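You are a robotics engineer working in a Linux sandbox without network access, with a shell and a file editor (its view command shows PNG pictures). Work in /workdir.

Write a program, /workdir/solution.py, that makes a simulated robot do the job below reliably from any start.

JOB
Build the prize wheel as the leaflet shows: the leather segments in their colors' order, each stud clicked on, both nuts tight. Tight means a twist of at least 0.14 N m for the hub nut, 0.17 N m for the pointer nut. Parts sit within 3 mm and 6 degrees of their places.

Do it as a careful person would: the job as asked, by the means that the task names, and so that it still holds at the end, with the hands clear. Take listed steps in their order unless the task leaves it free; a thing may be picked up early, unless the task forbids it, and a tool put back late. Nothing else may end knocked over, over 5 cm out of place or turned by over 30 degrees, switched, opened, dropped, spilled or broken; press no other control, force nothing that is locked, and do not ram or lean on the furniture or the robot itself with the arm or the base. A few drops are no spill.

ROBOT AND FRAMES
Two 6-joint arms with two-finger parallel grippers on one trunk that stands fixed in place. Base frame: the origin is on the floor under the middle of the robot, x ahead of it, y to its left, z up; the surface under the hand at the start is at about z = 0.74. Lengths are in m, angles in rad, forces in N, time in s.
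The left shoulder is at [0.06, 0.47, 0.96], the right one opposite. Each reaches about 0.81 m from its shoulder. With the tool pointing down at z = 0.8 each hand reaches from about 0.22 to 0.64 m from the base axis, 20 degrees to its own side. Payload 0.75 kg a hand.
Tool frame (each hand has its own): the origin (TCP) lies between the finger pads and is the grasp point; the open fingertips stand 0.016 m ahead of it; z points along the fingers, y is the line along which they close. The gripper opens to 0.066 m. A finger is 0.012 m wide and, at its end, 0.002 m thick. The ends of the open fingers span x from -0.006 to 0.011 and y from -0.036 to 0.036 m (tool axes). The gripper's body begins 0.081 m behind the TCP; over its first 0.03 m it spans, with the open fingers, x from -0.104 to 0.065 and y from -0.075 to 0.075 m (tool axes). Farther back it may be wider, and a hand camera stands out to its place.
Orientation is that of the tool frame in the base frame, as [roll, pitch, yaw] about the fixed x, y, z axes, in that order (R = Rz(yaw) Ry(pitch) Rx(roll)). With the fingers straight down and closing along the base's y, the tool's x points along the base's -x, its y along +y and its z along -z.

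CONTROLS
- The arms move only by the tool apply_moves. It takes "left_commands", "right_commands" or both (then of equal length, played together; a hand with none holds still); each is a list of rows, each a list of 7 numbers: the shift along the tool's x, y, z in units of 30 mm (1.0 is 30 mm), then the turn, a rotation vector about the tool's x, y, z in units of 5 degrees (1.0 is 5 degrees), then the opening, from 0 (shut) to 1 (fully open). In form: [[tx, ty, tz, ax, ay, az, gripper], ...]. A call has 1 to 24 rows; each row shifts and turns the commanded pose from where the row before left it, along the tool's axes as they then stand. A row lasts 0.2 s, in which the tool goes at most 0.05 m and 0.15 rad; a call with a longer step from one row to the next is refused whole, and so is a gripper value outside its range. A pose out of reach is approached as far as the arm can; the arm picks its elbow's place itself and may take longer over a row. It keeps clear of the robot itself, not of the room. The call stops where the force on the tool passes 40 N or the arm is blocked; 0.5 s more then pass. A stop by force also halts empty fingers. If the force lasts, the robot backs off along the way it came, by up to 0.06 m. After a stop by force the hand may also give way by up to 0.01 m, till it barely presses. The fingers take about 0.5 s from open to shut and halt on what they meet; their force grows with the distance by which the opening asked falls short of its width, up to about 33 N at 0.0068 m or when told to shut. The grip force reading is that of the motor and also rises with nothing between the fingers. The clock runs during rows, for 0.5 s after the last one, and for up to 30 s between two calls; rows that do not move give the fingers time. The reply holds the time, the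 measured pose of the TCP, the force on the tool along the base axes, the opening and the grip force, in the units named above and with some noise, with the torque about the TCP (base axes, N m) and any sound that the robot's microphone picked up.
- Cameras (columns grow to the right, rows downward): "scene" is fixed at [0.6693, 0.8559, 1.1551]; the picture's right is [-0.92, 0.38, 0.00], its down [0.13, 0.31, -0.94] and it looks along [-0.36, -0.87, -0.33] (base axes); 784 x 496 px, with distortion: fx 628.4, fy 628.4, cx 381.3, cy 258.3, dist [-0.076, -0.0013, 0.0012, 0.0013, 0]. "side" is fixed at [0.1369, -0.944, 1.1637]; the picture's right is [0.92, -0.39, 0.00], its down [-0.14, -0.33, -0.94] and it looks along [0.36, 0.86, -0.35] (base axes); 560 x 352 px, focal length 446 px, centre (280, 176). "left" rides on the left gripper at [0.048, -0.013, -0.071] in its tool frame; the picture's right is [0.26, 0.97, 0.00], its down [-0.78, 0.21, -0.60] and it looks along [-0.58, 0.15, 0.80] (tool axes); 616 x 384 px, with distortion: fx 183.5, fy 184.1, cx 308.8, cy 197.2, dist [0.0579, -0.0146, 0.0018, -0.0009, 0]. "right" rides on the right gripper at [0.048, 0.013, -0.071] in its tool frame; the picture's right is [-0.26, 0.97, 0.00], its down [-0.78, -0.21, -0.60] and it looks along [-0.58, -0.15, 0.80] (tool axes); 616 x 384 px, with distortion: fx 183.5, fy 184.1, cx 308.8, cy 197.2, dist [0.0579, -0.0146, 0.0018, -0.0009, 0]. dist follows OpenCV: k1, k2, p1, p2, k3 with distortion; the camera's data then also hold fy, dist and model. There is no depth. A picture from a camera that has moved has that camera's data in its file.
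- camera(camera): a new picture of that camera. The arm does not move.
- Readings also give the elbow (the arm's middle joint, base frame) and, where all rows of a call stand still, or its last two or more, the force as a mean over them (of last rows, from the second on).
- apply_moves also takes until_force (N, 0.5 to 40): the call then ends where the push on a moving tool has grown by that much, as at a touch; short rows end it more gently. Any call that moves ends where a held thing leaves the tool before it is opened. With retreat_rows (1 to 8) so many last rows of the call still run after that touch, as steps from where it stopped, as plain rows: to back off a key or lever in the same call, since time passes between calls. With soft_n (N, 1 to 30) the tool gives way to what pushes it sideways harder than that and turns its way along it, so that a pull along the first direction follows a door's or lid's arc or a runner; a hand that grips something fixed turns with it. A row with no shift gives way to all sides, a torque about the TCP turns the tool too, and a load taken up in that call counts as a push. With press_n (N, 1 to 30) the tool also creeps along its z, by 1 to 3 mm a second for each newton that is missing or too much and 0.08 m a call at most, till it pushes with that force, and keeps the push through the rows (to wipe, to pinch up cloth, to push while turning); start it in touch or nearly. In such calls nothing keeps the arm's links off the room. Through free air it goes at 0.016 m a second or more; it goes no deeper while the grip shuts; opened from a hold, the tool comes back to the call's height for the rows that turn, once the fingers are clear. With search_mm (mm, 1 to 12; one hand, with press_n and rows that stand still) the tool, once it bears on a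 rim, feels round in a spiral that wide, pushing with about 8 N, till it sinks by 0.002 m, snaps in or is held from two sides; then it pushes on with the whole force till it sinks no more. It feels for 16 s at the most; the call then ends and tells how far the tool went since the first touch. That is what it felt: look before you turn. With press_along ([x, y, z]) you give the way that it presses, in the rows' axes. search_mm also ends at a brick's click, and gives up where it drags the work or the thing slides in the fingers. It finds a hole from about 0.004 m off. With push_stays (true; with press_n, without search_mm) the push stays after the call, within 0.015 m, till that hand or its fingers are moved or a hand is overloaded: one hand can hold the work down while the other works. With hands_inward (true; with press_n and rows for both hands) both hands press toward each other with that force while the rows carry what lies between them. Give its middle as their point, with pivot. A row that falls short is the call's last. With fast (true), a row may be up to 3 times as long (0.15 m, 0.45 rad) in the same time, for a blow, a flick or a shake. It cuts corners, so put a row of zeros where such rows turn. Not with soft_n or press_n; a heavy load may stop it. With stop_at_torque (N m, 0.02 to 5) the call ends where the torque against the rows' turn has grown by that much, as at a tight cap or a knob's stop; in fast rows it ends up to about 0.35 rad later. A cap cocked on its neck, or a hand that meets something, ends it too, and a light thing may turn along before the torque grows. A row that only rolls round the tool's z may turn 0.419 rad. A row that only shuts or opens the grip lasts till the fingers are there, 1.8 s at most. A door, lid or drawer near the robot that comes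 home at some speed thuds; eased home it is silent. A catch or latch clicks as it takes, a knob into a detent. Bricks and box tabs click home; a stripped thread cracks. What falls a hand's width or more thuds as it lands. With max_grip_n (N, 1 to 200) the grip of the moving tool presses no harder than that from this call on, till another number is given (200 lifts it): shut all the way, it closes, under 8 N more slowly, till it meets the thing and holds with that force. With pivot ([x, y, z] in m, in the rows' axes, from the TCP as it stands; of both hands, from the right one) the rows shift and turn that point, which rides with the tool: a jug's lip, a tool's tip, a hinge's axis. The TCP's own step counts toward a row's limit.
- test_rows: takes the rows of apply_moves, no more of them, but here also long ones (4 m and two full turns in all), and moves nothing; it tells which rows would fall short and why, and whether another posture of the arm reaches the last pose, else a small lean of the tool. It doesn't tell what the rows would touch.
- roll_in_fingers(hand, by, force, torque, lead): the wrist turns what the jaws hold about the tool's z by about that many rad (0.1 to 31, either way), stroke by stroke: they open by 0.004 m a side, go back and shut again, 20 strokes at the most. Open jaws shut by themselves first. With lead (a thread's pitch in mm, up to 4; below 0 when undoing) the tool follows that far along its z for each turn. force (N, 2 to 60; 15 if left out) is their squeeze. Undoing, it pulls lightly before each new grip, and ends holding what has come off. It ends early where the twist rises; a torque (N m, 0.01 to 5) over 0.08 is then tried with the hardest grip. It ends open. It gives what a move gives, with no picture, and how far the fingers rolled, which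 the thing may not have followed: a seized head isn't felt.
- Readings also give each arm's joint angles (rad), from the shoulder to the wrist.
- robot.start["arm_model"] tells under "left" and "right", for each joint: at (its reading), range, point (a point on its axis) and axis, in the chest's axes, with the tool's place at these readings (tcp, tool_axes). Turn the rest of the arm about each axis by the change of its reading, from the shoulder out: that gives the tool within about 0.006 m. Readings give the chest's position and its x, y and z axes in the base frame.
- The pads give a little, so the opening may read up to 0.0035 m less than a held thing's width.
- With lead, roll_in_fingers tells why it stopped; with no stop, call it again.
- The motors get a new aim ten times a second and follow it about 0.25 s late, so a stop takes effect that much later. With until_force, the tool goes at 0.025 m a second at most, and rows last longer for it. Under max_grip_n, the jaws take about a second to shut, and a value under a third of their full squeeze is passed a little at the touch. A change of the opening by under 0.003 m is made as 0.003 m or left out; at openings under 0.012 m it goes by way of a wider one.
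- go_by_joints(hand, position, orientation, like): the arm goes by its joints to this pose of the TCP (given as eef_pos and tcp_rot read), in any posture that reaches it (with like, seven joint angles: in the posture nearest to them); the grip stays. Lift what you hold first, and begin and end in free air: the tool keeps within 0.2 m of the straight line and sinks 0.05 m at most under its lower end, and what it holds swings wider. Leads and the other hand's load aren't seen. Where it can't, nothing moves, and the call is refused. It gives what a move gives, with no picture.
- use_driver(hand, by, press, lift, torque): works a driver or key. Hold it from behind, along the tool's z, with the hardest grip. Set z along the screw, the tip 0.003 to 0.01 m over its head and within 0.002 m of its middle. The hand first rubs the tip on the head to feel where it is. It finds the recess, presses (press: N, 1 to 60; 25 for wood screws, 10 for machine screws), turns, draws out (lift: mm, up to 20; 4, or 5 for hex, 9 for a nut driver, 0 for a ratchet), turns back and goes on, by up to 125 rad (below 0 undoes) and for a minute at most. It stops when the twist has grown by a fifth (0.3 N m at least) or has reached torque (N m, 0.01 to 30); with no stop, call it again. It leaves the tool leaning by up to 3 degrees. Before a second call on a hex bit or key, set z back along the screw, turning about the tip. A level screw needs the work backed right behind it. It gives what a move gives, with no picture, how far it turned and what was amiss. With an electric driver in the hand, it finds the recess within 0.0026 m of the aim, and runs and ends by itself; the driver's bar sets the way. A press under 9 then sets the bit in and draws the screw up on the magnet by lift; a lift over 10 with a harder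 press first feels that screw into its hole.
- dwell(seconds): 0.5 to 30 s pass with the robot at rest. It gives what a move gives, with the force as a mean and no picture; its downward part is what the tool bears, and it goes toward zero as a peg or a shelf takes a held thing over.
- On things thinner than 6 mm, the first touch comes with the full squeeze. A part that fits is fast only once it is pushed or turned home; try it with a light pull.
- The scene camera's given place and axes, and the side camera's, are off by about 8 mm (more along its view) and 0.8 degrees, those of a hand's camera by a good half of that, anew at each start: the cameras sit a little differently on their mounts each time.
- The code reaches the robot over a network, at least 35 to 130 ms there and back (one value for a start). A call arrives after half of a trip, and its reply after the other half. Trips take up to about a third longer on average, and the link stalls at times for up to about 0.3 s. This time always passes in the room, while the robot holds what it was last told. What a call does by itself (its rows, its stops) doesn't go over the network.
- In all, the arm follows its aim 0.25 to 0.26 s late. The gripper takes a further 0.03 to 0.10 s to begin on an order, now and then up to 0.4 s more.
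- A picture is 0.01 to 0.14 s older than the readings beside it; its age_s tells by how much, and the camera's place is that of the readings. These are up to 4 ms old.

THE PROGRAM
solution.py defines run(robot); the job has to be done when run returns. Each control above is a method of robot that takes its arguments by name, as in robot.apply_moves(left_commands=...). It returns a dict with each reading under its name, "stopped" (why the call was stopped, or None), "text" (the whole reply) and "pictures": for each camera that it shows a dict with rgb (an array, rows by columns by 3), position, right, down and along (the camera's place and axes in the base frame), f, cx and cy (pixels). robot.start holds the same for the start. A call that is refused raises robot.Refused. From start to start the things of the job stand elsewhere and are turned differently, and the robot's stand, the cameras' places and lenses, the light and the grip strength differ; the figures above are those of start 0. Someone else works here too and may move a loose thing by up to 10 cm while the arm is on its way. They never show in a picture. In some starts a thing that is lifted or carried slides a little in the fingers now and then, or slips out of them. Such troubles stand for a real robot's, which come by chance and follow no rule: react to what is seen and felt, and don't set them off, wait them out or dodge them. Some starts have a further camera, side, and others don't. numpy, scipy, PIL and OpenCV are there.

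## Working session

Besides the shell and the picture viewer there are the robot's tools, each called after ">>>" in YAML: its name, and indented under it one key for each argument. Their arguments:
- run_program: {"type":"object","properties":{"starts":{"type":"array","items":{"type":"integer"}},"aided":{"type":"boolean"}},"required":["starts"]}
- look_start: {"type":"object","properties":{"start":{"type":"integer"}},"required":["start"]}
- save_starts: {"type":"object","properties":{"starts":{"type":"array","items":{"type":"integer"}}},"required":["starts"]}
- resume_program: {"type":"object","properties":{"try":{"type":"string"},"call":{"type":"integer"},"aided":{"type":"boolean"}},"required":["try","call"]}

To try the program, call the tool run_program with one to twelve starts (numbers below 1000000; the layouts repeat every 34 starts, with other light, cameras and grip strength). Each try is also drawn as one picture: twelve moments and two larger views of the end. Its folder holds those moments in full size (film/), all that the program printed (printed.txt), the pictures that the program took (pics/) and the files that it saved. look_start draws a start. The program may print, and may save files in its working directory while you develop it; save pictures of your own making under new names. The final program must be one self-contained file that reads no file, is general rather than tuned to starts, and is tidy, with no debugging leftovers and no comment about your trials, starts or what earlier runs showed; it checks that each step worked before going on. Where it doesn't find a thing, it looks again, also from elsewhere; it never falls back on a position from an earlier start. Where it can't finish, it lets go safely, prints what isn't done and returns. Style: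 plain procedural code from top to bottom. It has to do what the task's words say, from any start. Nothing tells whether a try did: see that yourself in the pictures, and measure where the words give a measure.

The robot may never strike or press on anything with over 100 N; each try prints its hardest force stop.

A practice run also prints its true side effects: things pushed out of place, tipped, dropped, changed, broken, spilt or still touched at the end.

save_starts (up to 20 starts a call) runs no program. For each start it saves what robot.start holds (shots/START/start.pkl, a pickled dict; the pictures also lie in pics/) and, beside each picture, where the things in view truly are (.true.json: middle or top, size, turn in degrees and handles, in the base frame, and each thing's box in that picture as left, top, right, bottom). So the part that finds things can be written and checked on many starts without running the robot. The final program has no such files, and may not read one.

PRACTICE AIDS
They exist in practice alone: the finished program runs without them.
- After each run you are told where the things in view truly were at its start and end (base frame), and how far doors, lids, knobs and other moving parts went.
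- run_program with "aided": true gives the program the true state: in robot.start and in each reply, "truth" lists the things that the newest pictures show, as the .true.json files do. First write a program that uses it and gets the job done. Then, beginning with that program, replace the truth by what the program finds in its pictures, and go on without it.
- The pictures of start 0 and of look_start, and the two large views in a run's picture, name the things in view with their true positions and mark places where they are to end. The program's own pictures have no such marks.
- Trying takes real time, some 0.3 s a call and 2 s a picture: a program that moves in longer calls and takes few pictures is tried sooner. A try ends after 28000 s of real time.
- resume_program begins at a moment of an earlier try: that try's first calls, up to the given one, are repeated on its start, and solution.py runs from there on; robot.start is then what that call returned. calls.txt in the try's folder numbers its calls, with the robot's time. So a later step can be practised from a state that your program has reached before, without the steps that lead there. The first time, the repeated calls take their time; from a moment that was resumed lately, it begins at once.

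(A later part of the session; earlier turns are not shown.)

```bash
cd /workdir; cat src/d_search.py src/d_tiny.py
```

```text
# ---------------------------------------------------------------- finding parts by their colour

# Brightness, red over green and green over blue, as logarithms relative to the mat: mean and Cholesky factor.
COLOURS = {
    'mat': ((-0.01, 0.00, 0.00), (0.097, -0.001, 0.015, 0.001, -0.001, 0.015)),
    'wood': ((0.03, 0.29, 0.48), (0.171, -0.032, 0.035, -0.047, 0.049, 0.054)),
    'slate': ((-0.57, -0.04, 0.04), (0.362, 0.035, 0.033, 0.023, -0.001, 0.021)),
    'brown': ((-0.51, 0.39, 0.41), (0.318, -0.008, 0.070, -0.002, 0.106, 0.058)),
    'silver': ((-0.01, 0.09, 0.07), (0.482, -0.006, 0.068, 0.028, 0.027, 0.033)),
    'brass': ((-0.54, 0.29, 0.59), (0.416, -0.052, 0.126, -0.100, 0.247, 0.101)),
    'orange': ((-0.33, 0.73, 0.57), (0.383, -0.065, 0.113, -0.042, 0.174, 0.087)),
    'red': ((-0.72, 1.09, 0.12), (0.390, -0.131, 0.205, 0.019, 0.021, 0.036)),
    'green': ((-0.64, -0.38, 0.45), (0.387, 0.083, 0.103, -0.031, -0.071, 0.041)),
    'black': ((-1.10, 0.14, 0.08), (0.442, 0.003, 0.045, 0.027, 0.021, 0.036)),
    'yellow': ((-0.40, 0.36, 1.24), (0.294, -0.013, 0.028, -0.130, 0.173, 0.203)),
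    'blue': ((-0.53, -0.23, -0.34), (0.341, 0.064, 0.088, 0.043, 0.066, 0.034)),
    'cream': ((0.16, 0.17, 0.28), (0.311, -0.008, 0.036, -0.001, 0.017, 0.025)),
}


def tones_of(view):
    return np.log(cv2.GaussianBlur(view.rgb, (0, 0), 0.6).clip(0) + 8) @ np.float32(
        [[1 / 3, 1, 0], [1 / 3, -1, 1], [1 / 3, 0, -1]])


def mat_tone(tones, rough):
    """The mat's colour among some pixels, of which the darker ones show shadows or the plinth."""
    alike = tones[(abs(tones - rough) < [0.5, 0.05, 0.05]).all(-1)]
    if len(alike) < 1500:
        return rough
    return np.median(alike[alike[:, 0] > np.percentile(alike[:, 0], 80) - 0.2], 0)


def learn_cast(views):
    """Learns how the mat looks to a camera from the middle of the work area."""
    tones, grid = [], np.dstack(np.meshgrid(np.arange(330, 580, 3), np.arange(-250, 250, 3), [MAT / MM])) * MM
    for view in views:
        enter(view)
        seen = carry(inverse(place(view.hand.camera)), grid)
        pixels = project(view, seen).astype(np.float32)
        shown = cv2.remap(open_pixels(view, blockers(view), 9), pixels, None, cv2.INTER_NEAREST) > 0
        tones.append(cv2.remap(tones_of(view), pixels, None, cv2.INTER_NEAREST)[shown & (seen[..., 2] > 0.02)])
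    tones = np.vstack(tones)
    views[0].hand.mat_tone = mat_tone(tones, np.median(tones[tones[:, 0] > np.median(tones[:, 0])], 0))


def colour_map(view):
    """The name of each pixel's colour."""
    if view.colours is None:
        tones = tones_of(view)
        tones -= mat_tone(tones[view.inside], view.hand.mat_tone)
        glaring = view.rgb[..., 0] > 245
        tones[glaring, 0] = 0.2
        tones[glaring, 1] = np.maximum(tones[glaring, 1], 0.6 * tones[glaring, 2])
        costs = []
        for mean, spread in COLOURS.values():
            factor = np.zeros((3, 3), np.float32)
            factor[np.tril_indices(3)] = spread
            scaled = (tones - np.float32(mean)) @ np.linalg.inv(factor).T
            costs.append(np.einsum('ijk,ijk->ij', scaled, scaled) / 2 + np.log(factor.diagonal()).sum())
        view.colours = np.argmin(costs, 0).astype(np.uint8)
    return view.colours


def paint(view, shape, frame, canvas, corner=(0, 0)):
    """Fills a shape's silhouette into a part of the picture."""
    for hull in shape.hulls:
        seen = carry(frame, hull.points)
        if seen[:, 2].max() > 0.01:
            pixels = (project(view, seen) - corner).clip(-8000, 8000)
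            cv2.fillConvexPoly(canvas, cv2.convexHull((pixels * 4).astype(np.int32)), 1, cv2.LINE_8, 2)
    return canvas


def spot(view, pixels, height):
    """Where the rays of pixels meet a level plane, and how deep in the picture that is."""
    camera = place(view.hand.camera)
    rays = (pixels - view.lens[:2, 2]) / view.lens.diagonal()[:2] @ camera[:3, :2].T + camera[:3, 2]
    depth = (height - camera[2, 3]) / np.minimum(rays[..., 2], -1e-3)
    return camera[:3, 3] + depth[..., None] * rays, depth


def pixel_grid(view):
    return np.dstack(np.indices(view.inside.shape, np.float32)[::-1])


def disk(size):
    return cv2.getStructuringElement(cv2.MORPH_ELLIPSE, (size, size))


def open_pixels(view, bodies, margin):
    """The mask of the pixels that none of the bodies covers."""
    taken = (~view.inside).astype(np.uint8)
    for body in bodies:
        paint(view, *body, taken)
    return 1 - cv2.dilate(taken, disk(margin))


def on_mat(points, margin=0.0):
    """Whether points lie over the mat, at least a margin inside its edge."""
    return (abs(carry(inverse(place(world.things['mat'])), points)[..., :2]) < MAT_SIZE / 2 - margin).all(-1)


def floor_height(point):
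    return MAT if 'mat' not in world.things or on_mat(point) else TABLE


def in_work_area(points):
    """Leaves out the floor beyond the table and the leaflet."""
    inside = (points[..., 0] > 0.17) & (points[..., 0] < 0.82) & (abs(points[..., 1]) < 0.78)
    if 'mat' in world.things:
        offset = points - place(world.things['mat'])[:3, 3]
        inside &= (offset[..., 0] < MAT_SIZE[0] / 2 + 0.015) | (abs(offset[..., 1]) > 0.25)
        inside &= (offset[..., 0] > -MAT_SIZE[0] / 2 - 0.05) & (abs(offset[..., 1]) < 0.58)
    return inside


def stances(kind, tumbled):
    """The ways in which a part may rest, as rotations."""
    symmetry = SHAPES[kind].symmetry
    yaws = np.arange(0, 360 / symmetry, 15) * DEG if symmetry else [0]
    found = [spin(yaw * Z) for yaw in yaws]
    if tumbled and kind in ('bush', 'post', 'hub nut'):
        found += [spin(yaw * Z) @ spin(90 * DEG * Y) for yaw in np.arange(0, 360, 22.5) * DEG]
    if tumbled and kind == 'hub nut':
        found.append(spin(np.pi * X))
    return found


def rested(shape, rotation, point):
    """The pose of a shape that lies with its middle over a point."""
    position = point - rotation @ shape.middle
    position[2] = floor_height(point) - (shape.points @ rotation[2]).min()
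    return pose(position, rotation)


def resting_doubt(shape, frame, shift=0.03, turn=0.4):
    """The covariance of a part's pose that its resting on the mat or the table leaves."""
    outline = carry(frame, shape.points)
    if 'mat' not in world.things:
        height, tilt = 5 * MM, 0.03
    elif on_mat(carry(frame, shape.middle), 6 * MM) or not on_mat(outline, -4 * MM).any():
        height, tilt = 0.3 * MM, 0.003
    else:
        height, tilt = 6 * MM, 0.15
    if abs(wrap(lean(frame), 90 * DEG)) > 5 * DEG:
        tilt = 0.15
    axes = adjoint(inverse(frame) @ pose(carry(frame, shape.middle)))
    return axes @ np.diag(np.square([shift, shift, height, tilt, tilt, turn])) @ axes.T


def cover_blob(view, shape, rotation, point, blob, free, corner):
    """Slides a shape's silhouette onto a patch of colour. Gives how well they agree, and the pose."""
    to_camera = inverse(place(view.hand.camera))
    for _ in range(4):
        frame = rested(shape, rotation, point)
        full = paint(view, shape, to_camera @ frame, np.zeros_like(blob), corner)
        size = 2 * int(2 + 0.15 * np.sqrt(np.count_nonzero(full))) + 1
        near = cv2.dilate(full, np.ones((size, size))) & blob
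        own, other = cv2.moments(full & free), cv2.moments(near)
        if min(own['m00'], other['m00']) < 12:
            return 0.0, frame
        centres = np.array([[m['m10'] / m['m00'], m['m01'] / m['m00']] for m in (own, other)]) + corner
        point = point + np.diff(spot(view, centres, carry(frame, shape.middle)[2])[0], axis=0)[0]
    shared = np.count_nonzero(full & near)
    return shared / (own['m00'] + other['m00'] - shared), frame


def search(view, kind, colour, skip=(), tumbled=False, around=None):
    """The sightings of a kind of part that the view holds, apart from things that are known."""
    shape, camera = SHAPES[kind], place(view.hand.camera)
    others = blockers(view, list(skip) + [world.things.get('mat')])
    free = open_pixels(view, others, 3)
    ground, depth = spot(view, pixel_grid(view), MAT + shape.height / 2)
    blob = (colour_map(view) == list(COLOURS).index(colour)).astype(np.uint8)
    blob = cv2.morphologyEx(cv2.morphologyEx(blob, cv2.MORPH_OPEN, np.ones((2, 2))), cv2.MORPH_CLOSE, disk(5)) & free
    scale = view.lens[0, 0] / depth
    thickness = cv2.distanceTransform(blob, cv2.DIST_L2, 5) / scale
    cores = (thickness > 0.28 * np.ptp(shape.points, axis=0)[:2].min()) & in_work_area(ground)
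    cores &= norm(ground - camera[:3, 3]) < 1.7 * (camera[2, 3] - MAT)
    if around is not None:
        cores &= norm(ground[..., :2] - around[0][:2]) < around[1]
    count, labels, stats, _ = cv2.connectedComponentsWithStats(cores.astype(np.uint8))
    found = []
    for label in range(1, count):
        left, top, wide, high, _ = stats[label]
        rows, columns = np.nonzero(labels[top:top + high, left:left + wide] == label)
        deepest = thickness[top + rows, left + columns].argmax()
        row, column = top + rows[deepest], left + columns[deepest]
        if thickness[row, column] > 1.5 * shape.radius:
            continue
        span = int(3 * shape.radius * scale[row, column])
        corner = np.maximum([column - span, row - span], 0)
        window = np.s_[corner[1]:row + span, corner[0]:column + span]
        covers = [cover_blob(view, shape, rotation, ground[row, column], blob[window], free[window], corner)
                  for rotation in stances(kind, tumbled)]
        for overlap, frame in sorted(covers, key=lambda cover: -cover[0])[:4]:
            if overlap > 0.5:
                start, resting = inverse(camera) @ frame, resting_doubt(shape, frame)
                rows = adjoint(inverse(frame)) @ sway(view.hand.camera)
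                reaches = [r for r in (12, 9, 6, 4) if r < 0.3 * shape.radius * scale[row, column]] + [3, 2, 2, 1.5]
                fit = fit_shape(view, shape, start, start, resting + rows @ world.covariance @ rows.T, others, reaches)
                if fit and fit.shown > 0.4:
                    fit.view, fit.overlap, fit.rest, fit.label = view, overlap, frame, label
                    fit.point = carry(camera @ fit.frame, shape.middle)
                    fit.merit = fit.score + 0.5 * overlap + 0.2 * fit.shown
                    found.append(fit)
    return sorted(found, key=lambda fit: -fit.merit)


# ---------------------------------------------------------------- finding small shiny parts by their outline

# The radius and the height (mm) of the circle that each of them shows from above.
CIRCLES = {'pointer nut': (12.2, 13.5), 'stud': (7.8, 7.5)}
ALL_STANCES = [spin(yaw * Z) @ spin(tilt * DEG * Y) for tilt in (0, 30, 60, 90, 110, 130, 155, 180)
               for yaw in np.linspace(0, 2 * np.pi, max(1, round(18 * np.sin(tilt * DEG))), endpoint=False)]


def edge_field(rgb):
    """A complex number for each pixel: near one in size at a clear edge, with twice the edge's angle."""
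    tones = np.log(rgb.clip(0) + 16)
    slopes = (cv2.Sobel(tones, cv2.CV_32F, 1, 0) + 1j * cv2.Sobel(tones, cv2.CV_32F, 0, 1)) / 8
    return np.square(slopes).sum(2) / (np.square(abs(slopes)).sum(2) + 0.027 ** 2)


def round_spots(views, kind, skip):
    """The places at which the views, seen from above, agree on a circle like that of a part; the best first."""
    radius, height = CIRCLES[kind]
    corner = np.array([0.2, -0.7])
    grid = np.dstack(np.meshgrid(corner[0] + np.arange(580) * MM, corner[1] + np.arange(1400) * MM, [0], indexing='ij'))
    floors = np.where(on_mat(grid, -1 * MM), MAT, TABLE)
    steps = np.arange(-int(radius) - 4, int(radius) + 5)
    offsets = np.add.outer(1j * steps, steps)
    ring = np.exp(-0.5 * np.square((abs(offsets) - radius) / 1.1))
    kernel = ring / ring.sum() * np.exp(2j * np.angle(offsets))
    totals, weights = np.zeros((2, *floors.shape), np.float32)
    for view in views:
        enter(view)
        camera = place(view.hand.camera)
        free, reach = open_pixels(view, blockers(view, [*skip, world.things['mat']]), 5), camera[2, 3] - MAT
        first, last = ((camera[:2, 3] + np.array([[-reach], [reach]]) - corner) / MM).clip(0).astype(int)
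        window = np.s_[first[0]:last[0], first[1]:last[1]]
        for floor in np.unique(floors[window]):
            points = grid[window] + (floor + height * MM) * Z
            seen = carry(inverse(camera), points)
            pixels = project(view, seen).astype(np.float32)
            shown = cv2.remap(free, pixels, None, cv2.INTER_NEAREST) * (seen[..., 2] > 0.02)
            field = edge_field(cv2.remap(view.rgb, pixels, None, cv2.INTER_CUBIC)) * shown
            fit = cv2.filter2D(field.real, -1, kernel.real) + cv2.filter2D(field.imag, -1, kernel.imag)
            weight = shown * (floors[window] == floor) * (1 - (norm((points - camera[:3, 3])[..., :2]) / reach) ** 2)
            totals[window] += weight.clip(0) * cv2.dilate(fit, disk(3))
            weights[window] += weight.clip(0)
    for hand in world.hands.values():
        recall(hand)
    merit = totals / (weights + 0.4) * in_work_area(grid)
    peaks = (merit == cv2.dilate(merit, disk(2 * int(radius) + 5))) & (merit > 0.2)
    log('spots', kind, np.sort(merit[peaks])[::-1][:8].round(2))
    return list((grid[peaks] + (floors[peaks, None] + height * MM) * Z)[np.argsort(-merit[peaks])])


def match_stance(views, shape, point, skip):
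    """The pose in which a part near a point best explains some close views, and how well it does."""
    steps = np.arange(-10, 11) * MM
    shifts = np.dstack(np.meshgrid(steps, steps, [0]))
    floors = {floor_height(point + 0.015 * spin(k * Z)[:, 0]) for k in range(6)}
    frames = [raised(rested(shape, rotation, point), floor - floor_height(point))
              for rotation in ALL_STANCES for floor in floors]
    totals = np.zeros((len(frames), *shifts.shape[:2]))
    for view in views:
        enter(view)
        to_camera, others = inverse(place(view.hand.camera)), blockers(view, skip)
        field, tones = edge_field(view.rgb) * view.inside, np.log(view.rgb.clip(0).mean(2) + 16)
        moves = project(view, carry(to_camera, point + shifts)) - project(view, carry(to_camera, point))
        girth = np.pi * shape.width * view.lens[0, 0] / carry(to_camera, point)[2] / 1.5

        def sample(image, pixels):
            cells = np.clip((pixels + moves[:, :, None]).round().astype(int), 0, np.array(image.shape[::-1]) - 1)
            return image[cells[..., 1], cells[..., 0]]

        for frame, total in zip(to_camera @ frames, totals):
            points, spans, _ = visible_edges(view, shape, frame, others)
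            pixels, across, _ = edge_rows(view, frame, points, spans)
            merit = ((sample(field, pixels) * (across @ [1, -1j]) ** 2).real - 0.15).sum(2) / girth
            for rim in shape.holes:
                centre = carry(frame, rim.mean(0))
                facing = -centre @ frame[:3, 2] / norm(centre) * (1 if rim[0, 2] > 0 else -1)
                hole, face = (sample(tones, project(view, centre + size * (carry(frame, rim) - centre)))
                              for size in (0.4, 1.7))
                darkness = np.percentile(face, 25, axis=2) - hole.mean(2)
                merit += np.clip(2 * facing - 0.5, 0, 1) * np.clip(0.6 * darkness - 0.18, -0.3, 0.18)
            total += cv2.dilate(merit, disk(3)) / len(views)
    totals += np.interp([lean(frame) / DEG for frame in frames], (0, 30, 60, 90), (0.12, -0.1, -0.1, 0))[:, None, None]
    D.match = totals, frames
    best = np.unravel_index(totals.argmax(), totals.shape)
    return pose(shifts[best[1:]]) @ frames[best[0]], totals[best]
```

```bash
cd /workdir; cat src/a_geometry.py src/b_arms.py
```

```text
"""Builds the prize wheel with two arms, guided by the two hand cameras.

A Kalman filter holds the places of all parts together with the errors of both arms. Every picture
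refines it by fitting the parts' edges. Lengths are in metres, except that shapes are written in mm.
"""
import itertools

import cv2
import numpy as np
from scipy.spatial import ConvexHull
from scipy.spatial.transform import Rotation

MM = 0.001
DEG = np.pi / 180
X, Y, Z = np.eye(3)


class Record:
    """Named values."""

    def __init__(self, **values):
        self.__dict__.update(values)


class Trouble(Exception):
    """A step did not work out."""


# ---------------------------------------------------------------- poses (4 x 4 matrices)

def pose(position=(0, 0, 0), rotation=np.eye(3)):
    result = np.eye(4)
    result[:3, :3], result[:3, 3] = rotation, position
    return result


def spin(vector):
    return cv2.Rodrigues(np.asarray(vector, float))[0]


def spin_vector(rotation):
    return Rotation.from_matrix(rotation).as_rotvec()


def inverse(frame):
    return pose(-frame[:3, 3] @ frame[:3, :3], frame[:3, :3].T)


def carry(frame, points):
    return np.asarray(points) @ frame[:3, :3].T + frame[:3, 3]


def nudge(frame, step):
    """The frame shifted and turned by six numbers in its own axes."""
    return frame @ pose(step[:3], spin(step[3:]))


def gap(start, end):
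    """The six numbers that nudge one frame onto another."""
    between = inverse(start) @ end
    return np.r_[between[:3, 3], spin_vector(between[:3, :3])]


def adjoint(frame):
    """Maps a small nudge of a frame to the same motion in the axes the frame is given in."""
    result = np.kron(np.eye(2), frame[:3, :3])
    result[:3, 3:] = np.cross(frame[:3, 3], frame[:3, :3].T).T
    return result


def raised(frame, height):
    return pose(height * Z) @ frame


def turned(frame, angle):
    return frame @ pose(rotation=spin(angle * Z))


def backed(frame, distance):
    return frame @ pose(-distance * Z)


def heading(vector):
    return np.arctan2(vector[1], vector[0])


def wrap(angle, period=2 * np.pi):
    return (angle + period / 2) % period - period / 2


def lean(frame):
    """The angle between a frame's z and the vertical."""
    return np.arccos(np.clip(frame[2, 2], -1, 1))


def norm(vector):
    return np.linalg.norm(vector, axis=-1)


# ---------------------------------------------------------------- shapes (mm)

def circle(radius, corners=24, x=0.0):
    angles = np.arange(corners) * 2 * np.pi / corners
    return np.c_[x + radius * np.cos(angles), radius * np.sin(angles)]


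def mirrored(half):
    return np.array(list(half) + [(x, -y) for x, y in reversed(half)], float)


def square(half, x=0.0):
    return mirrored([(x + half, half), (x - half, half)])


def rounded(outline, radius):
    points = []
    for before, corner, after in zip(np.roll(outline, 1, 0), outline, np.roll(outline, -1, 0)):
        first = heading(corner - before)
        bend = wrap(heading(after - corner) - first)
        centre = corner + spin(first * Z)[:2, :2] @ [-radius * np.tan(bend / 2), radius]
        points += [centre + radius * np.array([np.sin(a), -np.cos(a)]) for a in first + np.linspace(0, bend, 6)]
    return np.array(points)


def level(outline, height):
    return np.c_[outline, np.full(len(outline), height)]


def prism(outline, bottom, top):
    return np.vstack([level(outline, bottom), level(outline, top)])


def lathed(profile, corners=24):
    return np.vstack([level(circle(radius, corners), height) for radius, height in profile])


def solid(pieces, holes=(), width=0.0, symmetry=0):
    """A shape made of convex pieces, with the rims of its holes as further edges.

    width is the width at which it is gripped, symmetry the number of like turns (0 if round).
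    """
    hulls, ends, normals, sharp = [], [], [], []
    for points in pieces:
        points = np.asarray(points, float) * MM
        hull = ConvexHull(points)
        middle = (points.min(0) + points.max(0)) / 2
        hulls.append(Record(points=points[hull.vertices], planes=np.unique(hull.equations.round(7), axis=0),
                            middle=middle, radius=norm(points - middle).max()))
        for face, neighbours in enumerate(hull.neighbors):
            for corner, other in enumerate(neighbours):
                pair = hull.equations[[face, other], :3]
                if other > face and pair[0] @ pair[1] < 0.99999:
                    first, last = points[np.delete(hull.simplices[face], corner)]
                    stops = np.linspace(first, last, int(norm(last - first) / 0.08) + 2)
                    for edge in zip(stops, stops[1:]):
                        ends.append(edge)
                        normals.append(pair)
                        sharp.append(pair[0] @ pair[1] < 0.6)
    for rim in holes:
        for edge in zip(rim * MM, np.roll(rim, 1, 0) * MM):
            ends.append(edge)
            normals.append([Z if rim[0, 2] > 0 else -Z] * 2)
            sharp.append(True)
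    points = np.vstack([hull.points for hull in hulls])
    middle = (points.min(0) + points.max(0)) / 2
    return Record(hulls=hulls, ends=np.array(ends), normals=np.array(normals), sharp=np.array(sharp), points=points,
                  middle=middle, radius=norm(points - middle).max(), height=points[:, 2].max(),
                  width=width * MM, symmetry=symmetry, holes=[rim * MM for rim in holes])


def bored(outline, height, hole, width, symmetry):
    return solid([prism(outline, 0, height)], [level(hole, height), level(hole, 0)], width, symmetry)


TABLE, MAT = 0.740, 0.752
MAT_SIZE = np.array([0.33, 0.84])
PIN_CIRCLE, POINTER_PIN = 66.3 * MM, 125.4 * MM
SEGMENT_ARC = [(91 * np.cos(a) - 66.3, 91 * np.sin(a)) for a in np.linspace(2, 28.1, 7) * DEG]
SHAPES = {
    'mat': solid([prism(mirrored([(165, 420), (-165, 420)]), 0, 12)], symmetry=2),
    'plinth': solid([prism(rounded(mirrored([(150, 25), (59.6, 95), (-95, 95)]), 19.7), 0, 19.4),
                     prism(circle(4.8, 12), 19.4, 79.2), prism(circle(2.6, 8), 79.2, 85.5),
                     prism(square(3.65, 125.4), 19.4, 87.3), prism(circle(2.6, 8, 125.4), 87.3, 96)], [], 9.6, 1),
    'bush': bored(circle(19, 36), 16, circle(5.2), 38, 0),
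    'disc': solid([prism(circle(93, 72), 0, 7.5), prism(circle(12.7), 7.5, 34)]
                  + [prism(circle(2.85, 10, 66.3), 7.5, 30) @ spin(k * 60 * DEG * Z) for k in range(6)]
                  + [prism(mirrored([(89.2, 1), (42.6, 1)]), 7.5, 11.8) @ spin((k * 60 + 30) * DEG * Z)
                     for k in range(6)], [level(circle(5.3), 34)], 26, 6),
    'segment': bored(mirrored(SEGMENT_ARC + [(-31.3, 16.8)]), 14, circle(3.1, 16), 56, 1),
    'stud': solid([lathed([(7.5, 0), (7.5, 10), (6.9, 12.3), (5.3, 14.2), (2.9, 15.5), (0.5, 16)], 20)],
                  [level(circle(3.1, 12), 0)], 15),
    'cover': solid([lathed([(26, 0), (26, 16.3), (7, 17.3)], 36)], [level(circle(6), 17.3), level(circle(6), 0)], 52),
    'hub nut': solid([lathed([(8, 0), (8, 7)], 16), lathed([(15, 7), (15, 18), (11, 22), (4, 24)])], width=30),
    'post': bored(square(11), 60, square(4), 22, 4),
    'arrow': bored(mirrored([(58.7, 0.3), (29.7, 12), (-11.3, 11.55)]), 10, square(4), 23.5, 1),
    'pointer nut': solid([lathed([(7, 0), (7, 7)], 16), lathed([(12.5, 7), (12.5, 13), (11.1, 15.3)], 32)],
                         [level(circle(3.4), 15.3)], 24.5),
}


# One finger in the tool's axes, with y counted outward from its pad.
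BLADE = np.array([(-1.2, 0.1, 16), (8.9, 0.1, 16), (-1.2, 2.1, 16), (8.9, 2.1, 16),
                  (-27.1, 7.2, -57), (12, 7.2, -57), (-27.1, 11.8, -57), (25, 28.7, -57)])
KNUCKLE = np.array([(x + 17.5, y, z - 49.7) for x, z in circle(10.5, 10) for y in (7, 27)])
FINGER_ROOT = np.array([(x, y, z) for x, z in ((-28, -57), (24, -57), (-32, -81), (36, -81)) for y in (7, 28)])
CUBE = np.array(list(itertools.product((-1, 1), repeat=3)))
FINGER = solid([(piece[:, None] + 0.9 * CUBE).reshape(-1, 3) for piece in (BLADE, KNUCKLE, FINGER_ROOT)])
BODY = np.array([(x, y, z) for x in (-104, 65) for y in (-75, 75) for z in (-81, -130)])
GRIPPER_CORNERS = np.vstack([BODY, [(x, y, 16) for x in (-2, 9) for y in (-36, 36)]]) * MM


# ---------------------------------------------------------------- the arms' kinematics

SIDES = {'left': -1, 'right': 1}
LINKS = np.array([np.hypot(0.0595, 0.3), 0.3, 0.1997])
KINK = np.arctan2(0.0595, 0.3)
JOINT_RANGE = np.array([[-1.5, -1.7, 0.75, -1.4, 0.25, -2.85], [1.9, 1.15, 2.9, 1.4, 2.05, 2.85]])


def chain(side, joints, links=LINKS):
    """The tool's pose from the shoulder, and the motions that its joints and link lengths cause."""
    frame, motions, stretches = np.eye(4), [], []
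    for axis, angle, link in ((side * Z, joints[0], None), (Y, joints[1] + KINK, 0), (Y, joints[2] - KINK, 1),
                              (side * Z, joints[3], None), (Y, joints[4], None), (side * Z, joints[5], 2)):
        motions.append(adjoint(frame)[:, 3:] @ axis)
        frame = frame @ pose(rotation=spin(axis * angle))
        if link is not None:
            stretches.append(np.r_[frame[:3, 2], 0, 0, 0])
            frame = frame @ pose(links[link] * Z)
    return frame, np.array(motions + stretches).T


def joints_for(side, tool, links=LINKS):
    """The joint angles that put the tool at a pose from the shoulder, with the elbow up."""
    wrist = tool[:3, 3] - links[2] * tool[:3, 2]
    bend = np.arccos(np.clip((wrist @ wrist - links[:2] @ links[:2]) / (2 * links[0] * links[1]), -1, 1))
    upper = np.arctan2(norm(wrist[:2]), wrist[2]) - heading(links[:2] @ [[1, 0], [np.cos(bend), np.sin(bend)]])
    rest = (spin(heading(wrist) * Z) @ spin((upper + bend) * Y)).T @ tool[:3, :3]
    return np.array([side * heading(wrist), upper - KINK, bend + KINK, side * heading(rest[:2, 2]),
                     np.arccos(np.clip(rest[2, 2], -1, 1)), side * np.arctan2(rest[2, 1], -rest[2, 0])])


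def tool_axes(yaw, tilt=0.0, toward=None):
    """The tool pointing down with its camera looking along yaw, its tip then swung toward a heading."""
    toward = yaw if toward is None else toward
    return spin(tilt * np.array([np.sin(toward), -np.cos(toward), 0])) @ spin(yaw * Z) @ np.diag([-1.0, 1, -1])


# ---------------------------------------------------------------- the estimate of arms and things

WOBBLE = np.r_[[0.4 * MM] * 3, [0.0025] * 3]
world = Record()


def tool_reading(reply, name):
    return pose(reply[name + '_eef_pos'], Rotation.from_euler('xyz', reply[name + '_tcp_rot']).as_matrix())


def camera_reading(picture):
    axes = Rotation.from_matrix(np.c_[picture['right'], picture['down'], picture['along']])
    return pose(picture['position'], axes.as_matrix())


def begin_estimate(start):
    world.nodes, world.things, world.hands = [], {}, {}
    world.covariance = np.zeros((0, 0))
    for name, side in SIDES.items():
        shoulder = pose([0.06, -0.47 * side, 0.96])
        base = add_node(None, shoulder, np.r_[4 * MM, 3 * MM, 3 * MM, 0.005, 0.005, 0.003])
        hand = add_node(base, np.eye(4), np.r_[[0.012] * 3, [0.04] * 3, [3 * MM] * 3])
        hand.name, hand.side, hand.shoulder, hand.errors, hand.held = name, side, shoulder, np.zeros(9), None
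        hand.wobble = add_node(hand, np.eye(4), WOBBLE)
        hand.mount = inverse(tool_reading(start, name)) @ camera_reading(start['pictures'][name])
        hand.camera = add_node(hand.wobble, hand.mount, np.r_[[4 * MM] * 3, [0.008] * 3])
        hand.opening = start[name + '_grip_width']
        set_joints(hand, joints_for(side, inverse(shoulder) @ tool_reading(start, name)))
        world.hands[name] = hand


def add_node(parent, local, doubt):
    """A frame that rides on its parent, with its own errors in the filter."""
    size = len(world.covariance)
    node = Record(parent=parent, local=local, slot=slice(size, size + len(doubt)), errors=None)
    world.covariance = np.pad(world.covariance, (0, len(doubt)))
    world.nodes.append(node)
    forget(node, doubt)
    return node


def forget(node, doubt):
    world.covariance[node.slot] = world.covariance[:, node.slot] = 0
    loosen(node, doubt)


def loosen(node, doubt, frame=None):
    """Allows for a node having moved by so much, in its own axes or in those of a frame."""
    axes = np.eye(len(doubt)) if frame is None else adjoint(inverse(place(node)) @ frame)
    world.covariance[node.slot, node.slot] += axes @ np.diag(np.square(doubt)) @ axes.T


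def place(node):
    return np.eye(4) if node is None else place(node.parent) @ node.local


def sway(node):
    """How the filter's errors move a node, in base axes."""
    if node is None:
        return np.zeros((6, len(world.covariance)))
    result = sway(node.parent)
    if node.errors is None:
        result[:, node.slot] = adjoint(place(node))
    else:
        result[:, node.slot] = adjoint(place(node.parent)) @ node.motions
    return result


def relative_sway(node, other):
    """How the filter's errors nudge a node as seen from another."""
    return adjoint(inverse(place(node))) @ (sway(node) - sway(other))


def pose_arm(hand):
    hand.local, hand.motions = chain(hand.side, hand.joints + hand.errors[:6], LINKS + hand.errors[6:])


def set_joints(hand, joints):
    hand.joints = joints
    hand.wobble.local = np.eye(4)
    forget(hand.wobble, WOBBLE)
    pose_arm(hand)


def correct(rows, misses):
    """The filter's update from measurements that are scaled to a noise of one."""
    spread = world.covariance @ rows.T
    gain = np.linalg.solve(rows @ spread + np.eye(len(rows)), spread.T).T
    world.covariance -= gain @ spread.T
    world.covariance = (world.covariance + world.covariance.T) / 2
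    change = gain @ misses
    for node in world.nodes:
        if node.errors is None:
            node.local = nudge(node.local, change[node.slot])
        else:
            node.errors += change[node.slot]
            pose_arm(node)


def hang(node, parent):
    """From now on the node rides on another parent."""
    change = np.eye(len(world.covariance))
    change[node.slot] = relative_sway(node, parent)
    world.covariance = change @ world.covariance @ change.T
    node.local, node.parent = inverse(place(parent)) @ place(node), parent


def put_thing(name, kind, frame, covariance):
    """Enters a thing into the estimate, or starts anew with it."""
    thing = world.things.setdefault(name, world.things.get(name) or add_node(None, frame, np.zeros(6)))
    thing.name, thing.kind, thing.shape, thing.parent, thing.local = name, kind, SHAPES[kind], None, frame
    thing.score, thing.seen, thing.sure, thing.mounted, thing.clicked = 0.0, None, False, False, False
    forget(thing, np.zeros(6))
    world.covariance[thing.slot, thing.slot] = covariance
    return thing
```

```bash
cd /workdir; cat src/c_edges.py hooks.py exp.py dev.py
```

```text
# ---------------------------------------------------------------- fitting shapes to pictures

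def make_view(hand, picture):
    """A picture without its distortion, with the arm's state when it was taken."""
    lens = np.array([[picture['f'], 0, picture['cx']], [0, picture.get('fy', picture['f']), picture['cy']], [0, 0, 1]])
    maps = cv2.initUndistortRectifyMap(lens, np.asarray(picture.get('dist', np.zeros(5)), float), None, lens,
                                       picture['rgb'].shape[1::-1], cv2.CV_32FC1)
    rgb = cv2.remap(picture['rgb'].astype(np.float32), *maps, cv2.INTER_CUBIC, borderMode=cv2.BORDER_REPLICATE)
    inside = cv2.remap(np.ones(rgb.shape[:2], np.uint8), *maps, cv2.INTER_NEAREST)
    tool = inverse(hand.shoulder) @ camera_reading(picture) @ inverse(hand.mount)
    return Record(hand=hand, joints=joints_for(hand.side, tool), opening=hand.opening, lens=lens,
                  rgb=cv2.GaussianBlur(rgb, (0, 0), 0.5), inside=cv2.erode(inside, np.ones((5, 5)), borderValue=0) > 0,
                  colours=None)


def enter(view):
    """Puts the arm of the estimate where it was for a view."""
    set_joints(view.hand, view.joints)
    view.hand.opening = view.opening


def project(view, points):
    """The pixels of points that are given in the camera's axes."""
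    return (points / np.maximum(points[..., 2:], 1e-3)) @ view.lens[:2].T


def finger_frames(tool, opening):
    return [tool @ pose(side * opening / 2 * Y, np.diag([1, side, 1])) for side in (1, -1)]


def blockers(view, skip=()):
    """The fingers and all known things, as shapes and frames in the camera's axes."""
    to_camera = inverse(place(view.hand.camera))
    found = [(FINGER, frame) for frame in finger_frames(inverse(view.hand.camera.local), view.opening)]
    return found + [(thing.shape, to_camera @ place(thing)) for thing in world.things.values() if thing not in skip]


def near_rays(eye, rays, ball):
    along = np.clip(rays @ (ball.middle - eye) / np.square(rays).sum(1), 0, 1)
    return norm(eye + along[:, None] * rays - ball.middle) < ball.radius + 3 * MM


def hidden(points, bodies, margin):
    """Which points the bodies, grown by a margin, hide from the camera."""
    result = np.zeros(len(points), bool)
    for shape, frame in bodies:
        eye, rays = -frame[:3, 3] @ frame[:3, :3], points @ frame[:3, :3]
        if not near_rays(eye, rays, shape).any():
            continue
        for hull in shape.hulls:
            near = near_rays(eye, rays, hull)
            slope = rays[near] @ hull.planes[:, :3].T + 1e-12
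            reach = (margin - hull.planes[:, 3] - hull.planes[:, :3] @ eye) / slope
            result[near] |= np.where(slope < 0, reach, 0).max(1) < np.where(slope > 0, reach, 1).min(1).clip(max=0.995)
    return result


def visible_edges(view, shape, frame, others):
    """Points along the edges of a shape that the view shows, and the edges' directions."""
    eye = -frame[:3, 3] @ frame[:3, :3]
    facing = np.einsum('ej,ekj->ek', eye - shape.ends[:, 0], shape.normals) > 0
    ends = shape.ends[(facing[:, 0] != facing[:, 1]) | (facing[:, 0] & shape.sharp)]
    span = ends[:, 1] - ends[:, 0]
    lengths = norm(np.cross(span, ends[:, 0] - eye)) / norm(ends - eye).prod(1) * view.lens[0, 0]
    totals = np.cumsum(lengths)
    stations = np.arange(0.5, totals[-1], max(1.5, totals[-1] / 600))
    edge = np.searchsorted(totals, stations)
    points = ends[edge, 1] - span[edge] * ((totals[edge] - stations) / lengths[edge])[:, None]
    seen = carry(frame, points)
    column, row = np.clip(project(view, seen).round(), 0, np.array(view.inside.shape[::-1]) - 1).astype(int).T
    keep = view.inside[row, column] & (seen[:, 2] > 0.02)
    own = ~hidden(seen, [(shape, frame)], -0.15 * MM)
    keep &= own
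    keep[keep] = ~hidden(seen[keep], others, 0.0)
    return points[keep], span[edge][keep], keep.sum() / max(own.sum(), 1)


def find_edges(view, pixels, across, reach):
    """How far along `across` the picture has an edge near each pixel, and how strong it is."""
    steps = np.arange(-reach - 1, reach + 1.01, 0.5)
    line = pixels[:, None] + steps[:, None] * across[:, None]
    along = (across @ [[0, 1], [-1, 0]])[:, None]
    profile = sum(cv2.remap(view.rgb, (line + shift * along).astype(np.float32), None, cv2.INTER_CUBIC,
                            borderMode=cv2.BORDER_REPLICATE) for shift in (-0.8, 0, 0.8)) / 3
    slope = norm(profile[:, 2:] - profile[:, :-2])
    before, here, after = slope[:, :-2], slope[:, 1:-1], slope[:, 2:]
    merit = ((here >= before) & (here > after)) * np.minimum(here, 40) * np.exp(-1.5 * (steps[2:-2] / reach) ** 2)
    best = np.arange(len(pixels)), merit.argmax(1)
    bend = np.minimum(before[best] - 2 * here[best] + after[best], -1e-6)
    offset = np.clip(0.25 * (before[best] - after[best]) / bend, -0.5, 0.5)
    return steps[2:-2][best[1]] + offset, here[best] * (merit[best] > 0)


def edge_rows(view, frame, points, spans):
    """The pixels of edge points, the directions across the edges, and how far nudges move them that way."""
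    seen = carry(frame, points)
    pixels = project(view, seen)
    tangents = project(view, carry(frame, points + 1e-3 * spans)) - pixels
    across = tangents @ [[0, 1], [-1, 0]] / (norm(tangents)[:, None] + 1e-12)
    pull = (across @ view.lens[:2] - (across * pixels).sum(1)[:, None] * Z) / seen[:, 2:] @ frame[:3, :3]
    return pixels, across, np.c_[pull, np.cross(points, pull)]


def fit_shape(view, shape, frame, expected, doubt, others, reaches):
    """Moves a shape, given in the camera's axes, onto the picture's edges; doubt is expected's covariance."""
    stiffness = np.linalg.inv(doubt + 1e-12 * np.eye(6))
    for reach in reaches:
        points, spans, shown = visible_edges(view, shape, frame, others)
        if len(points) < 10:
            return None
        pixels, across, rows = edge_rows(view, frame, points, spans)
        offsets, strengths = find_edges(view, pixels, across, reach)
        step = np.zeros(6)
        for _ in range(4):
            weights = np.minimum(strengths / 20, 1) ** 2 / (1 + ((offsets - rows @ step) / (0.35 * reach)) ** 2)
            weights *= 1 / (0.3 * reach) ** 2 / (3 + len(points) / 40)
            step = np.linalg.solve(rows.T @ (rows * weights[:, None]) + stiffness,
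                                   rows.T @ (weights * offsets) + stiffness @ gap(frame, expected))
        frame, offsets = nudge(frame, step), offsets - rows @ step
    packed = np.linalg.qr(np.c_[rows, offsets] * np.sqrt(weights)[:, None], mode='r')[:6]
    score = np.mean(np.minimum(strengths / 12, 1) / (1 + (offsets / 0.8) ** 4))
    return Record(frame=frame, rows=packed[:, :6], misses=packed[:, 6], score=score, shown=shown, count=len(points))


def absorb(view, thing, sighting):
    """Lets the filter learn from a fitted shape, unless it contradicts what is known."""
    camera = view.hand.camera
    expected = inverse(place(camera)) @ place(thing)
    period = 2 * np.pi / thing.shape.symmetry if thing.shape.symmetry else 1e-3
    turn = pose(rotation=spin(round(heading((inverse(sighting.frame) @ expected)[:, 0]) / period) * period * Z))
    rows = sighting.rows @ adjoint(turn) @ relative_sway(thing, camera)
    misses = sighting.misses - sighting.rows @ adjoint(turn) @ gap(sighting.frame @ turn, expected)
    surprise = misses @ np.linalg.solve(rows @ world.covariance @ rows.T + np.eye(6), misses)
    if surprise < 60:
        correct(rows, misses)
    return surprise < 60


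def track(view, thing):
    """Fits a known thing where it is expected. Tells whether the view bears it out, or None if it can't tell."""
    riders = [other for other in world.things.values() if other.parent is thing and thing.kind == 'disc']
    shape = thing.shape
    if riders:
        shape = solid([hull.points / MM for hull in shape.hulls]
                      + [carry(rider.local, rider.shape.points) / MM for rider in riders])
    expected = inverse(place(view.hand.camera)) @ place(thing)
    rows = relative_sway(thing, view.hand.camera)
    doubt = rows @ world.covariance @ rows.T
    others = blockers(view, [thing] + riders)
    points, spans, shown = visible_edges(view, shape, expected, others)
    if len(points) < 15 or shown < 0.3 and len(points) < 80:
        return None
    sizes, axes = np.linalg.eigh(doubt)
    root = axes * np.sqrt(sizes.clip(0))
    effects = edge_rows(view, expected, points, spans)[2] @ root
    ways = np.linalg.svd(effects, full_matrices=False)[2]
    moves = np.percentile(abs(effects @ ways.T), 90, axis=0)
    reaches = [reach for reach in (9, 6, 4) if reach < 2.5 * norm(moves)] + [3, 2, 1.5]
    starts = [nudge(expected, root @ way * side * pixels / move) for pixels in (7, 14, 21, 28) for side in (1, -1)
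              for way, move in zip(ways[:3], moves) if pixels < 2.2 * move]
    best = None
    for start in [expected] + starts[:12]:
        fit = fit_shape(view, shape, start, expected, doubt, others, reaches)
        if fit and (best is None or fit.score > best.score):
            best = fit
        if best and best.score > 0.85:
            break
    thing.score = best.score if best else 0.0
    return bool(thing.score > (0.45 if riders or thing.kind == 'stud' else 0.55) and absorb(view, thing, best))


# ================= development hooks
import os, sys, pickle, types, time as _time, traceback
np.set_printoptions(precision=3, suppress=True, linewidth=200)
cv2.setNumThreads(1)
_m = types.ModuleType('rec'); _m.Record = Record; Record.__module__ = 'rec'; sys.modules['rec'] = _m
D = Record(calls=0, pics=0, truth={}, t=0.0, t0=_time.time(), f=None)
def log(*a):
    D.f.write('[%d %.0f] ' % (D.calls, D.t) + ' '.join(str(x) for x in a) + '\n'); D.f.flush()
class _P(pickle.Pickler):
    def persistent_id(self, o):
        if isinstance(o, Proxy): return 'robot'
        if isinstance(o, Record) and hasattr(o, 'hulls'):
            return next((k for k, s in SHAPES.items() if s is o), None)
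        if isinstance(o, dict) and 'text' in o and 'stopped' in o: return 'none'
class _U(pickle.Unpickler):
    def persistent_load(self, k): return D.robot if k == 'robot' else SHAPES.get(k)
def save_state(name, extra=None):
    with open(name, 'wb') as f: _P(f).dump((vars(world), extra, D.calls))
def load_state(name):
    w, extra, D.base = _U(open(name, 'rb')).load(); vars(world).clear(); vars(world).update(w); return extra
class Proxy:
    def __init__(self, r): self.r = r; self.start = r.start; self.Refused = r.Refused
    def __getattr__(self, n):
        def f(**k):
            r = getattr(self.r, n)(**k); D.calls += 1; D.t = r.get('time', D.t)
            if r.get('truth'): D.truth = r['truth']
            if n == 'camera': D.picture = r['pictures'][k['camera']]
            elif n != 'test_rows':
                odd = [l for l in r['text'].split('\n') if not l.startswith(('time', 'left_', 'right_', 'chest', 'left joints', 'right joints'))]
                if odd or r['stopped']: log('   REPLY', n, {a: b for a, b in k.items() if 'commands' not in a and a != 'press_along'}, odd)
            return r
        return f
_snap = snap
def snap(hand):
    v = _snap(hand); D.pics += 1
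    save_state('snap%03d.pkl' % D.pics, (hand.name, D.picture, D.truth)); return v
_drive = drive; D.drives = []
def drive(hand, path, **o):
    before = hand.command.copy(), hand.joints.copy(); ok = _drive(hand, path, **o)
    D.drives.append((D.calls, hand.name, np.r_[force(hand), hand.reply[hand.name + '_wrist_torque']], hand.held and hand.held.kind, before, np.array(path), hand.joints.copy(), hand.slack.copy())); return ok
def force(hand): return np.array(hand.reply[hand.name + '_ft_force'])
def mmdeg(g): return (g * np.r_[[1e3] * 3, [1 / DEG] * 3]).round(1)
def mark(name):
    save_state('st_%s.pkl' % name); log('STATE', name, 'call', D.calls)
def truth_line(names=None):
    out = []
    for t in D.truth:
        w = t['name'].split(); n = w[0] if 'segment' in w else w[-1]
        if names is None or n in names: out.append('%s %s y%d t%d z%s' % (n, t['centre'], t['yaw'], t['tilt'], t['foot_top_z'][0]))
    return '; '.join(out)
def truth_near(thing):
    c = [(norm(middle(thing) - t['centre']), t) for t in D.truth if thing.name.split()[0] in t['name'].split() or thing.name == 'plinth']
    if not c: return 'T:none'
    d, t = min(c, key=lambda x: x[0])
    return 'T:far' if d > 0.03 else 'T:%s y%d t%d z%s' % (((t['centre'] - middle(thing)) * 1e3).round(0), t['yaw'], t['tilt'], t['foot_top_z'])
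_run = globals().get('run')
def run(robot):
    D.robot = Proxy(robot); D.f = open('log.txt', 'w')
    try:
        experiment(D.robot)
    except Exception:
        log(traceback.format_exc()); print(traceback.format_exc()[-120:])
    pickle.dump(D.drives, open('drives.pkl', 'wb')); save_state('st_end.pkl')
    log('END', D.pics, 'pics', '%.0f s real' % (_time.time() - D.t0)); print('calls', D.calls, 'pics', D.pics, 'real %.0f' % (_time.time() - D.t0))
def probe(robot):
    out = []
    for name, hand in world.hands.items():
        F0 = chain(hand.side, hand.command)[0]
        for z in (0.76, 0.82, 0.9):
            for y in (0.1, 0, -0.1, -0.2, -0.3, -0.4):
                for yaw, tilt, toward in ((0, 0, 0), (90, 0, 0), (180, 0, 0), (-90, 0, 0), (0, 30, 0), (0, 30, 60), (180, 30, 60), (90, 30, 60)):
                    if name == 'left' and (z != 0.82 or tilt): continue
                    A = tool_axes(yaw * DEG * hand.side, tilt * DEG, toward * DEG * hand.side)
                    F1 = inverse(hand.shoulder) @ pose([0.33, y * hand.side, z], A); F2 = inverse(hand.shoulder) @ pose([0.08, y * hand.side, z], A)
                    rows = [[*(gap(a, b) / np.repeat([0.03, 5 * DEG], 3)).tolist(), 1.0] for a, b in ((F0, F1), (F1, F2))]
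                    try: t = robot.test_rows(**{name + '_commands': rows})['text']
                    except Exception as e: t = 'EXC %s' % e
                    out.append((name, z, y, yaw, tilt, toward, t))
    pickle.dump(out, open('probe.pkl', 'wb'))
def experiment(robot):
    global open_seats
    begin_estimate(robot.start); begin_motion(robot)
    study(survey()); T = world.things
    for name in PARTS:
        if name not in T: locate(name)
    mark('survey')
    y = place(T['plinth'])[1, 3]
    if y < -0.14:
        if place(T['plinth'])[0, 3] < 0.38: probe(robot)
        drag_plinth(T['plinth'], under_right_arm)
        for name in ('post', 'arrow', 'pointer nut'): mount(name)
    else:
        for name in ('bush', 'disc') + SEGMENTS[:2]: mount(name)
        all_seats = open_seats
        def open_seats(name):
            s = all_seats(name)
            return [x for x in s if any(norm((x - o.local)[:2, 3]) < 0.02 for o in mounted('segment'))] if 'stud' in name else s
        for name in STUDS[:2]: mount(name)
        mount('cover')
    log('DONE'); print('DONE')
import os,glob,pickle,sys
os.environ['OMP_NUM_THREADS']='1';os.environ['OPENBLAS_NUM_THREADS']='1'
exec(compile(''.join(open(f).read() for f in sorted(glob.glob('/workdir/src/*.py'))+['/workdir/hooks.py']),'core','exec'))
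cv2.setNumThreads(1)
from camutil import grid,save
np.set_printoptions(precision=3,suppress=True,linewidth=200)
START0=pickle.load(open('/workdir/shots/0/start.pkl','rb'))
def overlay(view,bodies,k=2,others=None,col=(0,255,0),im=None,gamma=1):
    if im is None: im=cv2.resize((255*(view.rgb.clip(0,255)/255)**gamma).astype(np.uint8),None,fx=k,fy=k,interpolation=cv2.INTER_CUBIC)
    for i,(shape,frame) in enumerate(bodies):
        p,_,_=visible_edges(view,shape,frame,bodies[:i]+bodies[i+1:] if others is None else others)
        for u in project(view,carry(frame,p)):
            a=np.round((u+0.5)*k-0.5).astype(int)
            if 0<=a[1]<im.shape[0] and 0<=a[0]<im.shape[1]: im[a[1],a[0]]=col
    return im
def logview(l):
    h=world.hands[l['cam']];h.opening=l['r'][l['cam']+'_grip_width'];return make_view(h,l['pic'])
def truth_err(T,quiet=False):
    out=[]
    for t in T:
        w=t['name'].split();n=w[0] if 'segment' in w else w[-1]
        c=[x for k,x in world.things.items() if k.split()[0]==n]
        if not c: out.append(n+':MISSING');continue
        th=min(c,key=lambda x:norm(carry(place(x),x.shape.middle)-t['centre']));F=place(th);e=(carry(F,th.shape.middle)-t['centre'])*1e3
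        out.append('%s(%.0f %.0f %.0f%s)'%(n,*e,' t%.0f/%d'%(lean(F)/DEG,t['tilt']) if t['tilt'] or lean(F)>2*DEG else ''))
    return ' '.join(out)
def scene(view,k=1,**kw):
    enter(view);b=blockers(view);return overlay(view,b,k,**kw)
RUNS25=[137,139,140,141,146,148,153,157,159,162,166,167]
def load25(s):
    D.robot=None
    views,low,close,studs,shift=load_state(f'/workdir/runs/025_start{s}/data.pkl')
    for v in views+low+[v for c in close for v in c[2]]: v.rgb=v.rgb.astype(np.float32)
    return views,low,close,studs,shift
def crop_at(v,point,k=3,half=24,bodies=(),gamma=0.8):
    enter(v);C=inverse(place(v.hand.camera));u=project(v,carry(C,point)).round().astype(int)
    im=overlay(v,[(s,C@F) for s,F in bodies],k,others=blockers(v,[t for t in world.things.values() if t.kind=='stud']),gamma=gamma)
    im=np.pad(im,((half*k,half*k),(half*k,half*k),(0,0)))
    if not (0<=u[0]<616 and 0<=u[1]<384): return np.zeros((2*half*k,2*half*k,3),np.uint8)
    return im[u[1]*k:(u[1]+2*half)*k,u[0]*k:(u[0]+2*half)*k].copy()
```

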